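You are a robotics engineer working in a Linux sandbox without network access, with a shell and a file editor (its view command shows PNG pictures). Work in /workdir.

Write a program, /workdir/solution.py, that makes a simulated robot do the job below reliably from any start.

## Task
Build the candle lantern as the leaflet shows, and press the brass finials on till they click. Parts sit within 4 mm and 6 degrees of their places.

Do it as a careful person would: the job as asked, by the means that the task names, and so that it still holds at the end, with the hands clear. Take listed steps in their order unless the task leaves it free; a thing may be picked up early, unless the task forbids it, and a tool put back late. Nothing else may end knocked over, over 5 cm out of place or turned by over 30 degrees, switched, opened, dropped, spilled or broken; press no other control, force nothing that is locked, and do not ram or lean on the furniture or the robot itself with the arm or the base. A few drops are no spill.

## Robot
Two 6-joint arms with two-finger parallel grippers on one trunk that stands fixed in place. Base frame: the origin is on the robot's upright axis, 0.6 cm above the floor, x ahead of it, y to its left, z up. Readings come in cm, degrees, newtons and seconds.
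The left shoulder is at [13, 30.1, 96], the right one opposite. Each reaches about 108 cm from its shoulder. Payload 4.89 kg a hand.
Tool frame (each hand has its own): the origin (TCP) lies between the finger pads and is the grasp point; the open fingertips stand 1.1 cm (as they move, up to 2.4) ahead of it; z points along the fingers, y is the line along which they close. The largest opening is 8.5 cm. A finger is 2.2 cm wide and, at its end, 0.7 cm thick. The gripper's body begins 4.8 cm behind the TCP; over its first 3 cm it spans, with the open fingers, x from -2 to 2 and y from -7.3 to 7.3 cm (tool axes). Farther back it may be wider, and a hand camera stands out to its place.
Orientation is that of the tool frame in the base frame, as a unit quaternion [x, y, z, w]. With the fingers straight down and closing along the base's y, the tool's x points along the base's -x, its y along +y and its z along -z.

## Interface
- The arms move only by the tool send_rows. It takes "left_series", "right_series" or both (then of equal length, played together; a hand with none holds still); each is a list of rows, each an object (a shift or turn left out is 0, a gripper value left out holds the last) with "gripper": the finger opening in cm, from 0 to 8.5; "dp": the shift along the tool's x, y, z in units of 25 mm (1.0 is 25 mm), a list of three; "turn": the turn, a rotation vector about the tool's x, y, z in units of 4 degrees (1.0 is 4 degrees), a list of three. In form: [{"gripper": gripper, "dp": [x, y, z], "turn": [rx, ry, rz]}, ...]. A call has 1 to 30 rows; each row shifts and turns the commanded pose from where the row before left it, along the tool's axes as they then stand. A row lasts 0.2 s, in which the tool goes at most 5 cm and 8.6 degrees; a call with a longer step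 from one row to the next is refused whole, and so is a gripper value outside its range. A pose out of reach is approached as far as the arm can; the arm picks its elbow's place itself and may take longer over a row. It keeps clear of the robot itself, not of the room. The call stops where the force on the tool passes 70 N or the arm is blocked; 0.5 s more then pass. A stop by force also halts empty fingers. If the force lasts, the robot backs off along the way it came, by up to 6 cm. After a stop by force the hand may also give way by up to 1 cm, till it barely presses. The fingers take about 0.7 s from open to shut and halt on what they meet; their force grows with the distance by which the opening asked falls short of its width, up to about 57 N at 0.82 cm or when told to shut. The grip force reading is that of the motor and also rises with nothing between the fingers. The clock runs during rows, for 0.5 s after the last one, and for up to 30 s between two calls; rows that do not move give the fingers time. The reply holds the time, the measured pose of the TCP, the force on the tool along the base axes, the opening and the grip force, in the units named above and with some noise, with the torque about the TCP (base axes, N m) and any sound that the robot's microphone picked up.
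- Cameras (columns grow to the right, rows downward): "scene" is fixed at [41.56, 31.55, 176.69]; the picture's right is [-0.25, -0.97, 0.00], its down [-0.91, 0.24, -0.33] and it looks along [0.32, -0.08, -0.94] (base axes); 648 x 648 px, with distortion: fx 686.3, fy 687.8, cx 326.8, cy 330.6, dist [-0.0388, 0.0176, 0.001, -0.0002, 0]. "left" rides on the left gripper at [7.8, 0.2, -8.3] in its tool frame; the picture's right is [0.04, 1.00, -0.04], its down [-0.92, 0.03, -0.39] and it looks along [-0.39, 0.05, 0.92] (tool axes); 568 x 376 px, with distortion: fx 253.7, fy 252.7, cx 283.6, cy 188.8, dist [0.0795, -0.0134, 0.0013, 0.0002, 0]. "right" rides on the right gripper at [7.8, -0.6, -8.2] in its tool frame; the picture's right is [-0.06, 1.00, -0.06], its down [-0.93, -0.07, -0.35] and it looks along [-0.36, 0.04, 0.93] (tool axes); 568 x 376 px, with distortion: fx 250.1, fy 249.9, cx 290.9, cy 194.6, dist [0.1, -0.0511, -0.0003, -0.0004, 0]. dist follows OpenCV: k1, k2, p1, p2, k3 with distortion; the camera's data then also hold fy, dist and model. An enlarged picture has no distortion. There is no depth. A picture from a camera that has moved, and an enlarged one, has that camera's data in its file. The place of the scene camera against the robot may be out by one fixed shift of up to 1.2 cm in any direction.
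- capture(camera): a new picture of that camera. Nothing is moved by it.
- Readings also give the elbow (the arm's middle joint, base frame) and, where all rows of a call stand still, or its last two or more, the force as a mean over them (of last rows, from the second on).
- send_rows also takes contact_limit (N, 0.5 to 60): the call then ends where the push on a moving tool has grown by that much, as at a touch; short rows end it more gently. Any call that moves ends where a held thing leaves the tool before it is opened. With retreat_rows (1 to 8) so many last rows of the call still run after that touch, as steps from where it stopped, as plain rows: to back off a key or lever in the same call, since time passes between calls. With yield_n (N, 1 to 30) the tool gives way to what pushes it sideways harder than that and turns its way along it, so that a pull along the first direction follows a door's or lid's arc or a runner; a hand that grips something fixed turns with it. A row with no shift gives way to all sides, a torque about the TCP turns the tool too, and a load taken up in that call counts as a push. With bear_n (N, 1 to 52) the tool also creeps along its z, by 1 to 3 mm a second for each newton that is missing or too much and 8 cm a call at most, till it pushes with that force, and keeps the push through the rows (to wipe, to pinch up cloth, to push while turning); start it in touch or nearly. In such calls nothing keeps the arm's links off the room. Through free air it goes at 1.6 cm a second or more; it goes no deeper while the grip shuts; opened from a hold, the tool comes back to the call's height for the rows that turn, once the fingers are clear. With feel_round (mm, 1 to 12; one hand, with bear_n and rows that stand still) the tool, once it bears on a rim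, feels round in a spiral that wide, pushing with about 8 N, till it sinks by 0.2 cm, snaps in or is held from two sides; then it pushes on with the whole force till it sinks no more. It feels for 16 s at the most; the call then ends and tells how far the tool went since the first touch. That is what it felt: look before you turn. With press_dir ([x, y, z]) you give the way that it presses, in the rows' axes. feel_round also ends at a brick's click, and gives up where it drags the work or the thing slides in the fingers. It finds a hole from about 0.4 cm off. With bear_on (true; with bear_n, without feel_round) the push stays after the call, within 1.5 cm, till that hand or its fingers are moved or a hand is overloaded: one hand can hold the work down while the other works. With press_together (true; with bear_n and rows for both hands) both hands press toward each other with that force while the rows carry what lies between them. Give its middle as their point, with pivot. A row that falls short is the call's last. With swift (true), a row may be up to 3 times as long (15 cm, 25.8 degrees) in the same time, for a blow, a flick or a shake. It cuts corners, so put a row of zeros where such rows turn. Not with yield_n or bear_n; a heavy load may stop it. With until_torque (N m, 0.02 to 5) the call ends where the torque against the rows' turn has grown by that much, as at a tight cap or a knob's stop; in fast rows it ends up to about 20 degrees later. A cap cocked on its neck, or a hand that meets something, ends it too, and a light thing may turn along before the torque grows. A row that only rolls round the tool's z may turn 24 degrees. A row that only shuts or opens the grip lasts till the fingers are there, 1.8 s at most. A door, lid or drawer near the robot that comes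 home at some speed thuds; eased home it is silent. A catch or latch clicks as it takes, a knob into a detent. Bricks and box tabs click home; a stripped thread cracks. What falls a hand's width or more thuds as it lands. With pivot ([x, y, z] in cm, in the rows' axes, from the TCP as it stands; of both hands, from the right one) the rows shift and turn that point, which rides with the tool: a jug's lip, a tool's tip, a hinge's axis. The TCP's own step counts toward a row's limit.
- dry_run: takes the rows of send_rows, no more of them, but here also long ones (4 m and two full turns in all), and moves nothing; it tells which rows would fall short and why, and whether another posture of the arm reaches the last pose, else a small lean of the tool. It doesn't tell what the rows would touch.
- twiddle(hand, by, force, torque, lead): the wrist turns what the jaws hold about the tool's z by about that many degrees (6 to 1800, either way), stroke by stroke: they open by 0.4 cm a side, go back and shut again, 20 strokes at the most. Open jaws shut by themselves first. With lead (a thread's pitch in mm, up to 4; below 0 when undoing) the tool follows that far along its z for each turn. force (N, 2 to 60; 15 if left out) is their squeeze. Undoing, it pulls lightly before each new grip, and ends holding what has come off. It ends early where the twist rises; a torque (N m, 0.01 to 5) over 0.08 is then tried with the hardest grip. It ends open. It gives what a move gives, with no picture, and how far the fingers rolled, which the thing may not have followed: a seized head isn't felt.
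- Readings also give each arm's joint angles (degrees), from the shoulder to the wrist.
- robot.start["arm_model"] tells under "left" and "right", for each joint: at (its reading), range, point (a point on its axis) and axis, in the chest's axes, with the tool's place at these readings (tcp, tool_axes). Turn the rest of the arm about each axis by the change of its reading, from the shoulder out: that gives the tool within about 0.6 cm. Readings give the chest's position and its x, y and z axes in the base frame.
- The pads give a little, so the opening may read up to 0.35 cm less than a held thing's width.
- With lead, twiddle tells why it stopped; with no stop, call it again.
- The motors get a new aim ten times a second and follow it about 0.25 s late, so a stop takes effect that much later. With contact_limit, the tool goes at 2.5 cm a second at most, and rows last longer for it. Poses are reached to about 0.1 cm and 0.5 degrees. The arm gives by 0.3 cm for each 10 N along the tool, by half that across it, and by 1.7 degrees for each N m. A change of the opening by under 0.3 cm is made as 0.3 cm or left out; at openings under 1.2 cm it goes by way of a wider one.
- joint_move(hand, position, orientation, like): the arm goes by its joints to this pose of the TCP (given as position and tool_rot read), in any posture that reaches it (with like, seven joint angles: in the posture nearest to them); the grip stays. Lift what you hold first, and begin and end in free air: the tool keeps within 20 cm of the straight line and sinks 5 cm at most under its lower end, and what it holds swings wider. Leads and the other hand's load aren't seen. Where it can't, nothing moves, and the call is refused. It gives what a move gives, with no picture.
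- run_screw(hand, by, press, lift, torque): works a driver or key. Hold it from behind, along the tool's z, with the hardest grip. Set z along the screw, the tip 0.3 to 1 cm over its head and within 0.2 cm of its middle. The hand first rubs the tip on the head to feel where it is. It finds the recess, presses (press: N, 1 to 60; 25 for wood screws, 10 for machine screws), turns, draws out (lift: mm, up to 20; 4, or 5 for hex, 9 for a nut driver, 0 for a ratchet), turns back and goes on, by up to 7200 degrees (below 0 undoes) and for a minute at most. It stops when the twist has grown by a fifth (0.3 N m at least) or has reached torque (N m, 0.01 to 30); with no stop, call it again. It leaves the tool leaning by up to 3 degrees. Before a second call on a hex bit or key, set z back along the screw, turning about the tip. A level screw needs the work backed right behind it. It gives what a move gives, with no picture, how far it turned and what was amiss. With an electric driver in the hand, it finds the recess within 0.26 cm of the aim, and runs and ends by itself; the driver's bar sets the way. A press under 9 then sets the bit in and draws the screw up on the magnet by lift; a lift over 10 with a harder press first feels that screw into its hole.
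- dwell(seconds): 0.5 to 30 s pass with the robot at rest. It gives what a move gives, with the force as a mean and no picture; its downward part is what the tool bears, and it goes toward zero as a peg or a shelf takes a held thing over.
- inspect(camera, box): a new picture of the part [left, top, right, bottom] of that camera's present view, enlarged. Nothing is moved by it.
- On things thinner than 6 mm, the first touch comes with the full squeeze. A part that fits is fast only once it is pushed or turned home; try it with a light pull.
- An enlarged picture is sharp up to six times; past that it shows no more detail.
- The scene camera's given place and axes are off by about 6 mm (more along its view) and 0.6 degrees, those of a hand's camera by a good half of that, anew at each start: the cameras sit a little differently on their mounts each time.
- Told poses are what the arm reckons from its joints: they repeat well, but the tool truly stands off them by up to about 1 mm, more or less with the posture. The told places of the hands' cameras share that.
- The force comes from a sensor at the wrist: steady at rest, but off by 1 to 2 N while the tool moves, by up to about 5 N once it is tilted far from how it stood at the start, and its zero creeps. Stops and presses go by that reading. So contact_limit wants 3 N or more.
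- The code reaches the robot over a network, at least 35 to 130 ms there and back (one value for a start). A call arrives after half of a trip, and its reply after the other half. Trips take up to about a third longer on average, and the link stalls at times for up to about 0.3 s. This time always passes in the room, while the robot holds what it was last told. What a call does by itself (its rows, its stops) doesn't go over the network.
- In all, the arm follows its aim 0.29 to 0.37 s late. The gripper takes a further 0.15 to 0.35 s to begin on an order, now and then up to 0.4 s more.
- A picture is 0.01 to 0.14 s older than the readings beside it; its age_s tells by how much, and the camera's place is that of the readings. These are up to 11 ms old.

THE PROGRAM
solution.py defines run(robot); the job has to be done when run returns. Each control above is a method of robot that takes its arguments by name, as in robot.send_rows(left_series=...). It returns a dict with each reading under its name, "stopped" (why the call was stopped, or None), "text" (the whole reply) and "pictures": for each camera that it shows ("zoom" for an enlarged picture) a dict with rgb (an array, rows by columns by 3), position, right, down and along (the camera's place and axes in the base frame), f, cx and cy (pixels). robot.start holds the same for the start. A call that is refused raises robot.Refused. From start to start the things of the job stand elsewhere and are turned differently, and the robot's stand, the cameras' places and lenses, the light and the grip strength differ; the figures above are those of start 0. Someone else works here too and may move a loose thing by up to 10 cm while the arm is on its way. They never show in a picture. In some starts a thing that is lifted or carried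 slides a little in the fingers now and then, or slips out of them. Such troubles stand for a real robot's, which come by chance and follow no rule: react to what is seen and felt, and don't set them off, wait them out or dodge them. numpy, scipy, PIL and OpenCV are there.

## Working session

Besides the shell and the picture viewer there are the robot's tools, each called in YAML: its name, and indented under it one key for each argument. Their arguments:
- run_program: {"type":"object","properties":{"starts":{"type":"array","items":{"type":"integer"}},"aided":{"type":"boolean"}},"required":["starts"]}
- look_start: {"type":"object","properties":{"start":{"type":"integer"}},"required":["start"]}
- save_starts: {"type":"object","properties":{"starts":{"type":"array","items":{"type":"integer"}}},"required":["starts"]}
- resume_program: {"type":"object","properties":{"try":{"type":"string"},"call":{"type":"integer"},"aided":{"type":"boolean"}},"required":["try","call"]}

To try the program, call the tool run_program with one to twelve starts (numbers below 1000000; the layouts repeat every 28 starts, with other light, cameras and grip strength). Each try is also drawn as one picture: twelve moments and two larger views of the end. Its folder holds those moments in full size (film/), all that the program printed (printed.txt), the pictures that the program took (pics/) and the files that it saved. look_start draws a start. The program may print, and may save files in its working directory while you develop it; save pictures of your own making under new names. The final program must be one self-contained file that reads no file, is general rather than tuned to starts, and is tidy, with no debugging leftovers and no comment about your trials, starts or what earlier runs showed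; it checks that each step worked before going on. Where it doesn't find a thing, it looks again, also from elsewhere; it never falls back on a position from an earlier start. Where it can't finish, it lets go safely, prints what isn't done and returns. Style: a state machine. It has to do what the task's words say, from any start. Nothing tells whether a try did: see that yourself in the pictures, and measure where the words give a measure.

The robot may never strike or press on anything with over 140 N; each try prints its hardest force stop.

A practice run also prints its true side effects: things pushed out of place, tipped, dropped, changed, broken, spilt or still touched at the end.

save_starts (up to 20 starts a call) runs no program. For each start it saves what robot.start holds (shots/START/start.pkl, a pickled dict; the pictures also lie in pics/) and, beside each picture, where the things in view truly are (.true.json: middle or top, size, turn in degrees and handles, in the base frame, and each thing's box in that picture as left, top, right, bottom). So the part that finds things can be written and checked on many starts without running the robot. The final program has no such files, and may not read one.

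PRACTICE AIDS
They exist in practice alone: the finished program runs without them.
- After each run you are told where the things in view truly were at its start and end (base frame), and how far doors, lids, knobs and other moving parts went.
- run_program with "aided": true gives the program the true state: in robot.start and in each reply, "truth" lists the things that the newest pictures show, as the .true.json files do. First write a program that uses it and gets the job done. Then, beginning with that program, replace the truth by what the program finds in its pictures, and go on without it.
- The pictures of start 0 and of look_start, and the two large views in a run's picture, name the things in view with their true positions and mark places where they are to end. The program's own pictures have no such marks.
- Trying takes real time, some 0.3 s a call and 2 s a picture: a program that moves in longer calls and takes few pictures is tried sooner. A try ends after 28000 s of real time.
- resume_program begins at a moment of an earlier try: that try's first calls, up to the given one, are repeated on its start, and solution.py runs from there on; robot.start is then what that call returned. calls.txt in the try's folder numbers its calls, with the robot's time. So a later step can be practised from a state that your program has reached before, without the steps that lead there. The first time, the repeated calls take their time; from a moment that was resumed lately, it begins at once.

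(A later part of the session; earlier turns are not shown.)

```bash
cd /workdir && wc -l src/*.py && cat src/00_head.py src/05_dev.py src/10_shapes.py src/20_arm.py
```

```text
   111 src/00_head.py
    16 src/05_dev.py
   243 src/10_shapes.py
   152 src/20_arm.py
   252 src/30_fit.py
   234 src/40_cell.py
   157 src/50_setup.py
   325 src/60_survey.py
   299 src/70_plan.py
   295 src/80_steps.py
   319 src/90_job.py
  2403 total
"""Builds the candle lantern of the leaflet: posts, candle, two tiers of slats, top, finials.

Lengths are in cm, angles in degrees, poses are 4 x 4 matrices in the robot's base frame.
"""
import collections
import contextlib
import copy
import enum
import functools
import itertools
import math

import cv2
import numpy as np
from numpy.linalg import inv
from scipy import ndimage
from scipy.spatial import ConvexHull
from scipy.spatial.transform import Rotation

HANDS = ("left", "right")
SLATS = ("teal", "red")
ROUND = ("candle", "finial")
NAMES = dict(base="base", post="post", candle="candle", teal="teal slat", red="red slat", top="top", finial="finial")
MAT_THICKNESS = 1.1
EX, EY, EZ = np.eye(3)


# ---------------------------------------------------------------- poses

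def unit(v):
    v = np.asarray(v, float)
    return v / np.maximum(np.linalg.norm(v, axis=-1, keepdims=True), 1e-12)


def rot(axis, degrees):
    return cv2.Rodrigues(unit(axis) * math.radians(degrees))[0]


def rotvec(R):
    """The rotation vector of R, in degrees."""
    return Rotation.from_matrix(R).as_rotvec(degrees=True)


def from_rotvec(v):
    return cv2.Rodrigues(np.radians(np.asarray(v, float)))[0]


def pose(p=(0, 0, 0), R=None):
    T = np.eye(4)
    T[:3, 3] = p
    if R is not None:
        T[:3, :3] = R
    return T


def apply(T, points):
    return np.asarray(points) @ T[:3, :3].T + T[:3, 3]


def shifted(T, by):
    return pose(T[:3, 3] + by, T[:3, :3])


def angle_between(a, b):
    return math.degrees(math.acos(np.clip(unit(a) @ unit(b), -1, 1)))


def turn_onto(a, b):
    """The smallest rotation that takes direction a to direction b."""
    axis = np.cross(a, b)
    if np.linalg.norm(axis) < 1e-9:
        axis = np.cross(a, [0.36, 0.48, 0.8])
    return rot(axis, angle_between(a, b))


def heading(v):
    return math.degrees(math.atan2(v[1], v[0]))


def wrap(degrees, period=360):
    return (degrees + period / 2) % period - period / 2


def gap(A, B):
    """Distance and angle between two poses."""
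    cos = (np.trace(A[:3, :3].T @ B[:3, :3]) - 1) / 2
    return float(np.linalg.norm(A[:3, 3] - B[:3, 3])), math.degrees(math.acos(np.clip(cos, -1, 1)))


def alike(A, B, distance, angle):
    return bool(np.less(gap(A, B), (distance, angle)).all())


def blend(A, B, t):
    return pose(A[:3, 3] + (B[:3, 3] - A[:3, 3]) * t, A[:3, :3] @ from_rotvec(rotvec(A[:3, :3].T @ B[:3, :3]) * t))


def line(A, B, step=4.0, turn=8.0):
    """Evenly spaced poses from A (left out) to B."""
    n = max(1, math.ceil(max(np.divide(gap(A, B), (step, turn)))))
    return [blend(A, B, t) for t in np.arange(1, n + 1) / n]


def tool_down(yaw=0.0, lean=0.0, toward=0.0):
    """Tool axes with the fingers down, rolled by yaw, then leant so that they point toward a heading."""
    return rot(rot(EZ, toward) @ -EY, lean) @ rot(EZ, yaw) @ np.diag([-1.0, 1.0, -1.0])


class Setback(Exception):
    """A step did not work out; the state machine decides what comes next."""

import pickle, time, traceback, sys  #DEV
class LOG:  #DEV
    lines, views, t, n, cell = [], [], 0.0, 0, None  #DEV
    def say(*a):  #DEV
        LOG.lines.append('%d %.0f ' % (LOG.n, LOG.t) + ' '.join(str(np.round(x, 2).tolist()) if isinstance(x, (float, np.floating, np.ndarray, tuple)) else str(x) for x in a))  #DEV
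    def call(arm, rows, options):  #DEV
        LOG.t, LOG.n = arm.reply['time_s'], LOG.n + 1  #DEV
        extra = {k: v for k, v in arm.reply.items() if not k.startswith(('left', 'right', 'chest', 'stopped ')) and k not in ('text', 'pictures', 'time_s') and v}  #DEV
        LOG.say('   >', arm.name, len(rows), options or '', arm.at[:3, 3], 'w', float(arm.width), 'F', arm.force.round(1), str(extra or '').replace('the force on the tool changed by as much as was asked', 'TOUCH')[:110])  #DEV
    def view(cell, v):  #DEV
        LOG.n += 1  #DEV
        LOG.views.append((LOG.n, v.camera, cv2.imencode('.png', v.rgb)[1], v.f, v.centre, v.told, v.T.copy(), v.mat_tint, {n: (a.at.copy(), a.joints.copy(), a.width) for n, a in cell.arms.items()}, [[(t.kind, t.T.copy(), t.rest and tuple(t.rest)) for t in g] for g in (cell.fixtures, cell.built, cell.loose)]))  #DEV
    def save(cell):  #DEV
        open('log.txt', 'w').write('\n'.join(LOG.lines) + '\n')  #DEV
        pickle.dump(dict(views=LOG.views, start=dict(cell.robot.start), scale=cell.kit.scale, mat=cell.mat, corrections=cell.corrections, tints=cell.mat_tints, fields=[f.__dict__ for f in cell.fields], ground=[g.solid.vertices for g in cell.ground]), open('log.pkl', 'wb'))  #DEV
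def sixD(T): return np.r_[T[:3, 3], rotvec(T[:3, :3])]  #DEV

# ---------------------------------------------------------------- shapes

class Solid:
    """A union of convex pieces, with what is needed to see it and to keep clear of it.

    pieces are (corner points, colour); marks are (closed outline, normal) of holes in a face.
    """

    def __init__(self, pieces, marks=(), spacing=0.3):
        hulls = [ConvexHull(points) for points, _ in pieces]
        self.corners = [h.points[h.vertices] for h in hulls]
        self.colours = [colour for _, colour in pieces]
        self.planes = [h.equations[np.unique(h.equations.round(3) + 0.0, axis=0, return_index=True)[1]]
                       for h in hulls]
        self.centres = np.array([(c.min(0) + c.max(0)) / 2 for c in self.corners])
        self.radii = np.array([np.linalg.norm(c - m, axis=1).max() for c, m in zip(self.corners, self.centres)])
        self.vertices = np.vstack(self.corners)
        self.centre = (self.vertices.min(0) + self.vertices.max(0)) / 2
        self.radius = float(np.linalg.norm(self.vertices - self.centre, axis=1).max())
        edges = [self.exposed(self.edge_samples(h, spacing), k) for k, h in enumerate(hulls)]
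        for outline, normal in marks:
            edges += [self.along(a, b, normal, normal, spacing / 2, True)
                      for a, b in zip(outline, np.roll(outline, 1, axis=0))]
        self.edges = np.vstack(edges)
        skin = [self.exposed(self.skin_samples(h, spacing), k) for k, h in enumerate(hulls)]
        self.skin_colour = np.repeat(self.colours, [len(s) for s in skin])
        self.skin = np.vstack(skin)

    @staticmethod
    def along(a, b, n1, n2, spacing, sharp):
        """Rows of point, direction, both face normals and sharpness along the edge from a to b."""
        n = max(1, round(np.linalg.norm(b - a) / spacing))
        points = a + np.outer((np.arange(n) + 0.5) / n, b - a)
        return np.hstack([points, np.tile(np.r_[unit(b - a), n1, n2, sharp], (n, 1))])

    def edge_samples(self, hull, spacing):
        rows = []
        for i, neighbours in enumerate(hull.neighbors):
            for corner, j in enumerate(neighbours):
                n1, n2 = hull.equations[i, :3], hull.equations[j, :3]
                if i < j and n1 @ n2 < 0.9995:
                    a, b = hull.points[np.delete(hull.simplices[i], corner)]
                    rows.append(self.along(a, b, n1, n2, spacing, n1 @ n2 < 0.7))
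        return np.vstack(rows)

    @staticmethod
    def skin_samples(hull, spacing):
        """Rows of point and normal, spread evenly over the surface."""
        a, b, c = hull.points[hull.simplices].transpose(1, 0, 2)
        area = np.cumsum(np.linalg.norm(np.cross(b - a, c - a), axis=1) / 2)
        k = np.arange(math.ceil(area[-1] / spacing ** 2))
        face = np.searchsorted(area, (k + 0.5) / len(k) * area[-1])
        uv = (0.5 + np.outer(k, [0.7548777, 0.5698403])) % 1
        uv = np.where(uv.sum(1, keepdims=True) > 1, 1 - uv, uv)
        return np.hstack([a[face] + uv[:, :1] * (b - a)[face] + uv[:, 1:] * (c - a)[face], hull.equations[face, :3]])

    def exposed(self, rows, own):
        keep = np.ones(len(rows), bool)
        for k, planes in enumerate(self.planes):
            if k != own:
                keep &= (rows[:, :3] @ planes[:, :3].T + planes[:, 3]).max(1) > 0.005
        return rows[keep]

    def distance(self, points, within):
        """A lower bound on each point's distance, good up to its given range."""
        result = np.full(len(points), np.inf)
        near = np.linalg.norm(points[:, None] - self.centres, axis=2) - self.radii < np.reshape(within, (-1, 1))
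        for k in np.flatnonzero(near.any(0)):
            rows, planes = near[:, k], self.planes[k]
            result[rows] = np.minimum(result[rows], (points[rows] @ planes[:, :3].T + planes[:, 3]).max(1))
        return result

    def hides(self, points, eye, grow):
        """Which points the solid, grown by so much, hides from the eye."""
        rays = unit(eye - points)
        to = self.centres - points[:, None]
        near = (to ** 2).sum(2) - np.einsum("nkd,nd->nk", to, rays) ** 2 < (self.radii + 0.5) ** 2
        hidden = np.zeros(len(points), bool)
        for k in np.flatnonzero(near.any(0)):
            rows = near[:, k]
            enter, leave = self.crossing(k, points[rows], rays[rows], grow)
            hidden[rows] |= (enter < leave) & (leave < np.linalg.norm(eye - points[rows], axis=1))
        return hidden

    def crossing(self, piece, starts, rays, grow=0.0):
        """How far along each ray it enters and leaves a piece."""
        planes = self.planes[piece]
        height = starts @ planes[:, :3].T + planes[:, 3] - grow
        slope = rays @ planes[:, :3].T
        slope[abs(slope) < 1e-9] = 1e-9
        at = -height / slope
        return np.where(slope < 0, at, 0).max(-1), np.where(slope > 0, at, np.inf).min(-1)


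def block(x, y, z):
    return np.array(list(itertools.product(x, y, z)), float)


def square(half, z, x=0.0, y=0.0):
    return np.array([[x + a * half, y + b * half, z] for a, b in QUADRANTS])


def circle(radius, z, sides=24, x=0.0, y=0.0):
    a = np.arange(sides) * 2 * np.pi / sides
    radius *= 2 / (1 + math.cos(math.pi / sides))
    return np.column_stack([x + radius * np.cos(a), y + radius * np.sin(a), np.full(sides, z)])


def turned(profile, sides=24):
    return np.vstack([circle(r, z, sides) for r, z in profile])


def rod(a, b, radius, sides=10):
    a, b = np.asarray(a, float), np.asarray(b, float)
    return apply(pose(a, turn_onto(EZ, b - a)), turned([(radius, 0), (radius, np.linalg.norm(b - a))], sides))


QUADRANTS = ((1, 1), (1, -1), (-1, -1), (-1, 1))


class Kit:
    """The lantern's parts. Their proportions are fixed; their common scale is measured at the start.

    Origins: the base's is on its upper face, a post's on its shoulder, a slat's in its middle
    (x along it, y through it), and the others' under their feet. The top's handle runs along x.
    """

    SIZES = dict(pitch=5.055, base_half=6.985, base_height=2.3, socket=0.79, ring_out=2.825, ring_in=2.475,
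                 ring_height=0.8, post_half=1.172, post_height=8.93, core=0.7, groove=0.33, flare=0.19,
                 tenon=0.75, tenon_length=1.7, peg=0.385, peg_length=1.87, rack_height=2.1,
                 rack_long=5.6, rack_wide=5.27, slat_half=4.305,
                 slat_rise=2.19, slat_thick=0.285, waist=1.42, notch_in=2.34, notch_out=2.92, candle_radius=2.41,
                 candle_height=7.55, top_half=6.7, top_thick=0.92, window=3.51, hole=0.44, handle_height=6.32,
                 handle_radius=0.71, handle_half=2.53, stem=0.867, stem_height=0.93, head=1.0,
                 finial_height=2.465, bore=0.416)

    def __init__(self, scale=1.0):
        self.scale = scale
        for name, size in self.SIZES.items():
            setattr(self, name, size * scale)
        self.solids = dict(base=self.base(), post=self.post(), candle=self.candle(), teal=self.slat("teal"),
                           red=self.slat("red"), top=self.top(), finial=self.finial(), rack=self.rack())

    def rack(self):
        return Solid([(block((-self.rack_long, self.rack_long), (-self.rack_wide, self.rack_wide),
                             (0, self.rack_height)), "pine")], spacing=0.4)

    def base(self):
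        plate = np.vstack([square(self.base_half, 0), square(self.base_half, -self.base_height)])
        ring = turned([(self.ring_out, -0.1), (self.ring_out, self.ring_height)], 40)
        marks = [(square(self.socket, 0, a * self.pitch, b * self.pitch), EZ) for a, b in QUADRANTS]
        return Solid([(plate, "wood"), (ring, "")], marks + [(circle(self.ring_in, self.ring_height, 40), EZ)], 0.4)

    def post(self):
        half, top, tip, bevel = self.post_half, self.post_height, self.post_height + self.peg_length, self.flare
        rib = np.vstack([block((self.groove, half), (self.groove, half), (0, top - 2 * bevel)),
                         block((self.groove + bevel, half), (self.groove + bevel, half), (top,))])
        tenon = np.vstack([square(self.tenon, 0), square(self.tenon, 1.6 * bevel - self.tenon_length),
                           square(self.tenon - bevel, -self.tenon_length)])
        peg = turned([(self.peg, top - 0.1), (self.peg, tip - 1.3 * bevel), (self.peg - bevel, tip)], 16)
        return Solid([(rib * (a, b, 1), "grey") for a, b in QUADRANTS]
                     + [(np.vstack([square(self.core, 0), square(self.core, top)]), "grey"), (tenon, ""), (peg, "")])

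    def slat(self, colour):
        half, rise, bevel, faces = self.slat_half, self.slat_rise, self.flare, (-self.slat_thick, self.slat_thick)
        ear = np.vstack([block((x,), faces, (-z, z)) for x, z in (
            (self.notch_in, self.waist), (self.notch_out, rise), (half - bevel, rise), (half, rise - bevel))])
        waist = block((-self.notch_out, self.notch_out), faces, (-self.waist, self.waist))
        return Solid([(ear, colour), (ear * (-1, 1, 1), colour), (waist, colour)], spacing=0.2)

    def candle(self):
        r, h = self.candle_radius, self.candle_height
        return Solid([(turned([(r - 0.13, 0), (r, 0.2), (r, h - 0.15), (r - 0.1, h)], 48), "wax")])

    def top(self):
        out, inner, z = self.top_half, self.window, (0, self.top_thick)
        rise, r, half, bend = self.handle_height, self.handle_radius, self.handle_half, 2.3 * self.scale
        arch = [(self.pitch, 0, 0.5)] + [(self.pitch - bend + bend * math.cos(a), 0, rise - bend + bend * math.sin(a))
                                         for a in np.linspace(0, math.pi / 2, 5)]
        side = [(block((-out, out), (inner, out), z), "wood"), (block((inner, out), (-inner - 1, inner + 1), z), "wood")]
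        side += [(rod(a, b, 0.28 * self.scale), "") for a, b in zip(arch, arch[1:])]
        grip = turned([(r - 0.15, -half), (r, 0.3 - half), (r, half - 0.3), (r - 0.15, half)], 16)[:, ::-1] + rise * EZ
        marks = [(circle(self.hole, self.top_thick, 16, a * self.pitch, b * self.pitch), EZ) for a, b in QUADRANTS]
        return Solid(side + [(points * (-1, -1, 1), colour) for points, colour in side] + [(grip, "wood")], marks, 0.4)

    def finial(self):
        r, h = self.head, self.finial_height
        stem = turned([(self.stem, 0), (self.stem, self.stem_height)], 20)
        head = turned([(self.stem, self.stem_height), (r, 0.54 * h), (r, 0.73 * h), (0.76 * r, 0.91 * h),
                       (0.4 * r, 0.985 * h), (0.1 * r, h)], 20)
        return Solid([(stem, "brass"), (head, "brass")], [(circle(self.bore, 0, 12), -EZ)], 0.15)


PAD_LENGTH, PAD_HALF, PAD_THICK = 3.75, 1.1, 0.7
PALM = 4.8


def fingertip(width):
    """How far the fingertips stand ahead of the TCP at this opening."""
    return 2.4 - 5.7 + math.sqrt(5.7 ** 2 - (width / 2 - 0.57) ** 2)


@functools.cache
def pads(width):
    """The finger pads, as the hand's own camera sees them."""
    tip, y = fingertip(width), (width / 2, width / 2 + PAD_THICK)
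    pad = np.vstack([block((-PAD_HALF, PAD_HALF), y, (tip - PAD_LENGTH,))]
                    + [block(np.array([-1, 1]) * (PAD_HALF - 0.5 + 0.5 * math.cos(a)), y, (tip - 0.5 + 0.5 * math.sin(a),))
                       for a in np.linspace(0, math.pi / 2, 4)])
    return Solid([(pad, ""), (pad * (1, -1, 1), "")], spacing=0.15)


@functools.cache
def fingers(width):
    """Pads, fingers, linkage and palm at this opening, in the tool frame."""
    tip, y = fingertip(width), width / 2
    root, joint = tip - PAD_LENGTH, 5.7 + min(width, 4) * 0.2
    side = [block((-PAD_HALF, PAD_HALF), (y, y + PAD_THICK), (root, tip)),
            block((-0.75, 0.75), (y + 0.5, y + 1.35), (root - 0.5, tip - 0.65)),
            np.vstack([block((-1.95, 1.95), (y + 0.1, y + 1.35), (root - 0.2, root - 1.3)),
                       block((-1.95, 1.95), (0.6, 2.0), (-8.4,))]),
            np.vstack([block((-1.35, 1.35), (y + 1.2,), (root - 0.3,)),
                       block((-1.35, 1.35), (y + 3.1,), (root - 1.05,)),
                       block((-1.35, 1.35), (joint - 2, joint + 0.7), (tip - 8.8 - 0.15 * width, tip - 9.7 - 0.15 * width))])]
    palm = np.vstack([block((-1.6, 1.6), (-2.1, 2.1), (-PALM,)), block((-2, 2), (-4.2, 4.2), (-7.8,)),
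                      block((-3.4, 3.4), (-4.2, 4.2), (-10.5,))])
    return Solid([(p * (1, s, 1), "") for p in side for s in (1, -1)] + [(palm, "")], spacing=0.6)


class Thing:
    """A solid at a pose; fuzz is how far it may stand out beyond that, rest how it lies on the desk."""

    def __init__(self, solid, T, kind="", fuzz=0.0, rest=None):
        self.solid, self.T, self.kind, self.fuzz, self.rest = solid, T, kind, fuzz, rest

    @property
    def middle(self):
        return apply(self.T, self.solid.centre)

    def at(self, T):
        return Thing(self.solid, T, self.kind, self.fuzz, self.rest)


# ---------------------------------------------------------------- arms

class Kinematics:
    """Closed-form kinematics of one arm, elbow up, with the link lengths of its arm_model."""

    def __init__(self, model, chest):
        points = np.array(model["point"]) + chest
        self.origin = points[0]
        self.side = 1.0 if model["axis"][0][2] < 0 else -1.0
        across, fifth = np.array(model["axis"][1]), np.array(model["axis"][5])
        points[6] = points[5] + fifth * ((points[6] - points[5]) @ fifth)
        flat = points - np.outer(points @ across, across)
        self.offset = float((points[6] - points[0]) @ across)
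        self.upper, self.fore, self.wrist = (float(np.linalg.norm(flat[b] - flat[a]))
                                             for a, b in ((1, 3), (3, 4), (4, 6)))
        self.tool = float(np.linalg.norm(np.array(model["tcp"]) + chest - points[6]))
        self.limits = np.delete(np.array(model["range"], float), 2, axis=0)

    def solve(self, T, bend):
        """For tool poses T: the joint angles, and the level shift that leaves the elbow bent by so much."""
        (xx, xy, xz), _, (zx, zy, zz), _ = np.moveaxis(T[..., :3, :], (-1, -2), (0, 1))
        wx, wy, wz = np.moveaxis(T[..., :3, 3] - self.tool * T[..., :3, 2] - self.origin, -1, 0)
        phi = np.arctan2(wy, wx) - np.arcsin((self.offset / np.hypot(wx, wy)).clip(-1, 1))
        c, s = np.cos(phi), np.sin(phi)
        zu, zv, xu, xv = zx * c + zy * s, zy * c - zx * s, xx * c + xy * s, xy * c - xx * s
        pitch = np.arctan2(zu, -zz)
        au, az = np.cos(pitch), np.sin(pitch)
        pu, pz = wx * c + wy * s - self.wrist * au, wz - self.wrist * az
        squares, product = self.upper ** 2 + self.fore ** 2, 2 * self.upper * self.fore
        elbow = np.arccos(((pu * pu + pz * pz - squares) / product).clip(-1, 1))
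        lift = np.arctan2(pu, pz) - np.arctan2(self.fore * np.sin(elbow), self.upper + self.fore * np.cos(elbow))
        roll = np.arctan2(az * zv * xu + (au * zz - az * zu) * xv - au * zv * xz, -(au * xu + az * xz))
        q = np.stack([-self.side * phi, lift, elbow, lift + elbow + pitch,
                      np.pi / 2 + self.side * np.arcsin(zv.clip(-1, 1)), self.side * roll], -1)
        excess = pu - np.sqrt((squares + product * math.cos(math.radians(bend)) - pz * pz).clip(0))
        return np.degrees(q), -np.stack([c, s, 0 * c], -1) * excess.clip(0)[..., None]

    def joints(self, T):
        return self.solve(T, 0)[0]

    def allows(self, q, margin=1.5, bend=7.0):
        """Whether joint angles keep off the joints' limits and off the postures in which the arm locks."""
        inside = ((q > self.limits[:, 0] + margin) & (q < self.limits[:, 1] - margin)).all(-1)
        return inside & (q[..., 2] > bend) & (abs(q[..., 4] - 90) < 76 - margin)

    def strain(self, T):
        """How awkward tool poses are: 0 where they are easy, infinite where nothing is left for corrections."""
        q = self.joints(T)
        cost = (0.5 * (34 - q[..., 2]).clip(0) + 0.5 * (abs(q[..., 4] - 90) - 45).clip(0)
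                + 0.02 * abs(q[..., 5]) + 0.5 * (q[..., 1] + q[..., 2] - q[..., 3] - 30).clip(0))
        return np.where(self.allows(q, 6, 17), cost, np.inf)

    def nearest(self, T):
        """The pose itself, or the same drawn in toward the shoulder till it is within reach."""
        return shifted(T, self.solve(T, 12)[1])

    def frames(self, q):
        """The tool pose, and the points from the shoulder to the wrist's middle, at joint angles q."""
        phi, lift, fore = np.radians([-self.side * q[0], q[1], q[1] + q[2]])
        pitch, swing = math.radians(q[3]) - fore, math.radians(self.side * (q[4] - 90))
        u, v = np.array([math.cos(phi), math.sin(phi), 0]), np.array([-math.sin(phi), math.cos(phi), 0])
        elbow = self.origin + self.upper * (math.sin(lift) * u + math.cos(lift) * EZ)
        knuckle = elbow + self.fore * (math.sin(fore) * u + math.cos(fore) * EZ)
        a = math.cos(pitch) * u + math.sin(pitch) * EZ
        aside = self.offset * v
        middle = knuckle + aside + self.wrist * a
        z = math.cos(swing) * (math.sin(pitch) * u - math.cos(pitch) * EZ) + math.sin(swing) * v
        x = rot(-z, self.side * q[5]) @ -a
        T = pose(middle + self.tool * z, np.column_stack([x, np.cross(z, x), z]))
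        return T, np.array([self.origin + aside, elbow + aside, elbow, knuckle, knuckle + aside, middle])


class Arm:
    """One arm: turns tool poses into rows and checks that they were reached."""

    def __init__(self, robot, name):
        self.robot, self.name = robot, name
        self.kin = Kinematics(robot.start["arm_model"][name], np.array(robot.start["chest position"]))
        self.load = None  # the part in the fingers, in the tool's frame
        self.clicks = 0
        self.note(robot.start)
        self.aim = self.at.copy()
        self.opening = min(self.width, 8.5)

    def note(self, reply):
        self.reply = reply
        self.at = pose(reply[self.name + "_position"],
                       Rotation.from_quat(reply[self.name + "_tool_rot"]).as_matrix())
        self.width = reply[self.name + "_width"]
        self.joints = np.delete(reply[self.name + "_joint angles"], 2)
        self.force = np.array(reply.get(self.name + "_mean force", reply[self.name + "_force"]))
        self.clicks += any(sound in str(reply.get("heard")) for sound in ("snap", "click"))

    def send(self, rows, **options):
        try:
            self.note(self.robot.send_rows(**{self.name + "_series": rows}, **options))
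        except self.robot.Refused as refusal:
            raise Setback(f"a move of the {self.name} arm was refused: {refusal}") from refusal
        LOG.call(self, rows, options)  #DEV
        stopped = self.reply["stopped"]
        if self.load and ("left the tool" in str(stopped) or self.width < self.opening + 0.12):
            self.load, self.aim = None, self.at.copy()
            raise Setback("the part slipped out of the fingers")
        return stopped

    def follow(self, path, opening=None, from_row=0, **options):
        """Runs through the poses of path. Returns why it stopped early, or None."""
        rows, here = [], self.aim
        for T in path:
            step = inv(here) @ T
            rows.append({"dp": (step[:3, 3] / 2.5).round(6).tolist(),
                         "turn": (rotvec(step[:3, :3]) / 4).round(6).tolist()})
            here = T
        if opening is not None:
            self.opening = rows[from_row]["gripper"] = float(np.clip(opening, 0, 8.5))
        for first in range(0, len(rows), 30):
            stopped = self.send(rows[first:first + 30], **options)
            if stopped:
                self.aim = self.at.copy()
                return stopped
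            self.aim = path[min(first + 30, len(path)) - 1].copy()
            dist, angle = gap(self.aim, self.at)
            if not options and (dist > 2.0 or angle > 6):
                self.aim = self.at.copy()
                raise Setback(f"the {self.name} arm fell short by {dist:.1f} cm and {angle:.0f} degrees")
        return None

    def swing(self, A, B, pull=0.0):
        """Poses from A to B that turn the tool as the joints allow, bowed toward the shoulder by pull."""
        qa, qb = self.kin.joints(np.array([A, B]))
        path = [A]
        for t in np.linspace(0, 1, 3 + round(gap(A, B)[0] / 2 + pull + abs(qa - qb).max() / 3))[1:-1]:
            p = A[:3, 3] + (B[:3, 3] - A[:3, 3]) * t
            p += pull * math.sin(math.pi * t) * unit((self.kin.origin - p) * (1, 1, 0))
            path.append(self.kin.nearest(pose(p, self.kin.frames(qa + (qb - qa) * t)[0][:3, :3])))
        return thinned(path + [B])

    def climb(self, A, rise):
        """Poses from A (included) upward: straight, as far as the reach allows."""
        return [A] + [self.kin.nearest(shifted(A, z * EZ)) for z in np.linspace(0, rise, math.ceil(rise) + 1)[1:]]

    def grip(self, opening):
        self.follow([self.aim], opening)
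        return self.width


def thinned(path, step=4.4, turn=7.8):
    """Poses along a path (its first left out), evenly spaced so that each row keeps within its limits."""
    rows = np.cumsum([0] + [max(np.divide(gap(A, B), (step, turn))) + 1e-6 for A, B in zip(path, path[1:])])
    places = np.interp(np.linspace(0, rows[-1], math.ceil(rows[-1]) + 1)[1:-1], rows, np.arange(len(path)))
    return [blend(path[int(place)], path[int(place) + 1], place % 1) for place in places] + path[-1:]
```

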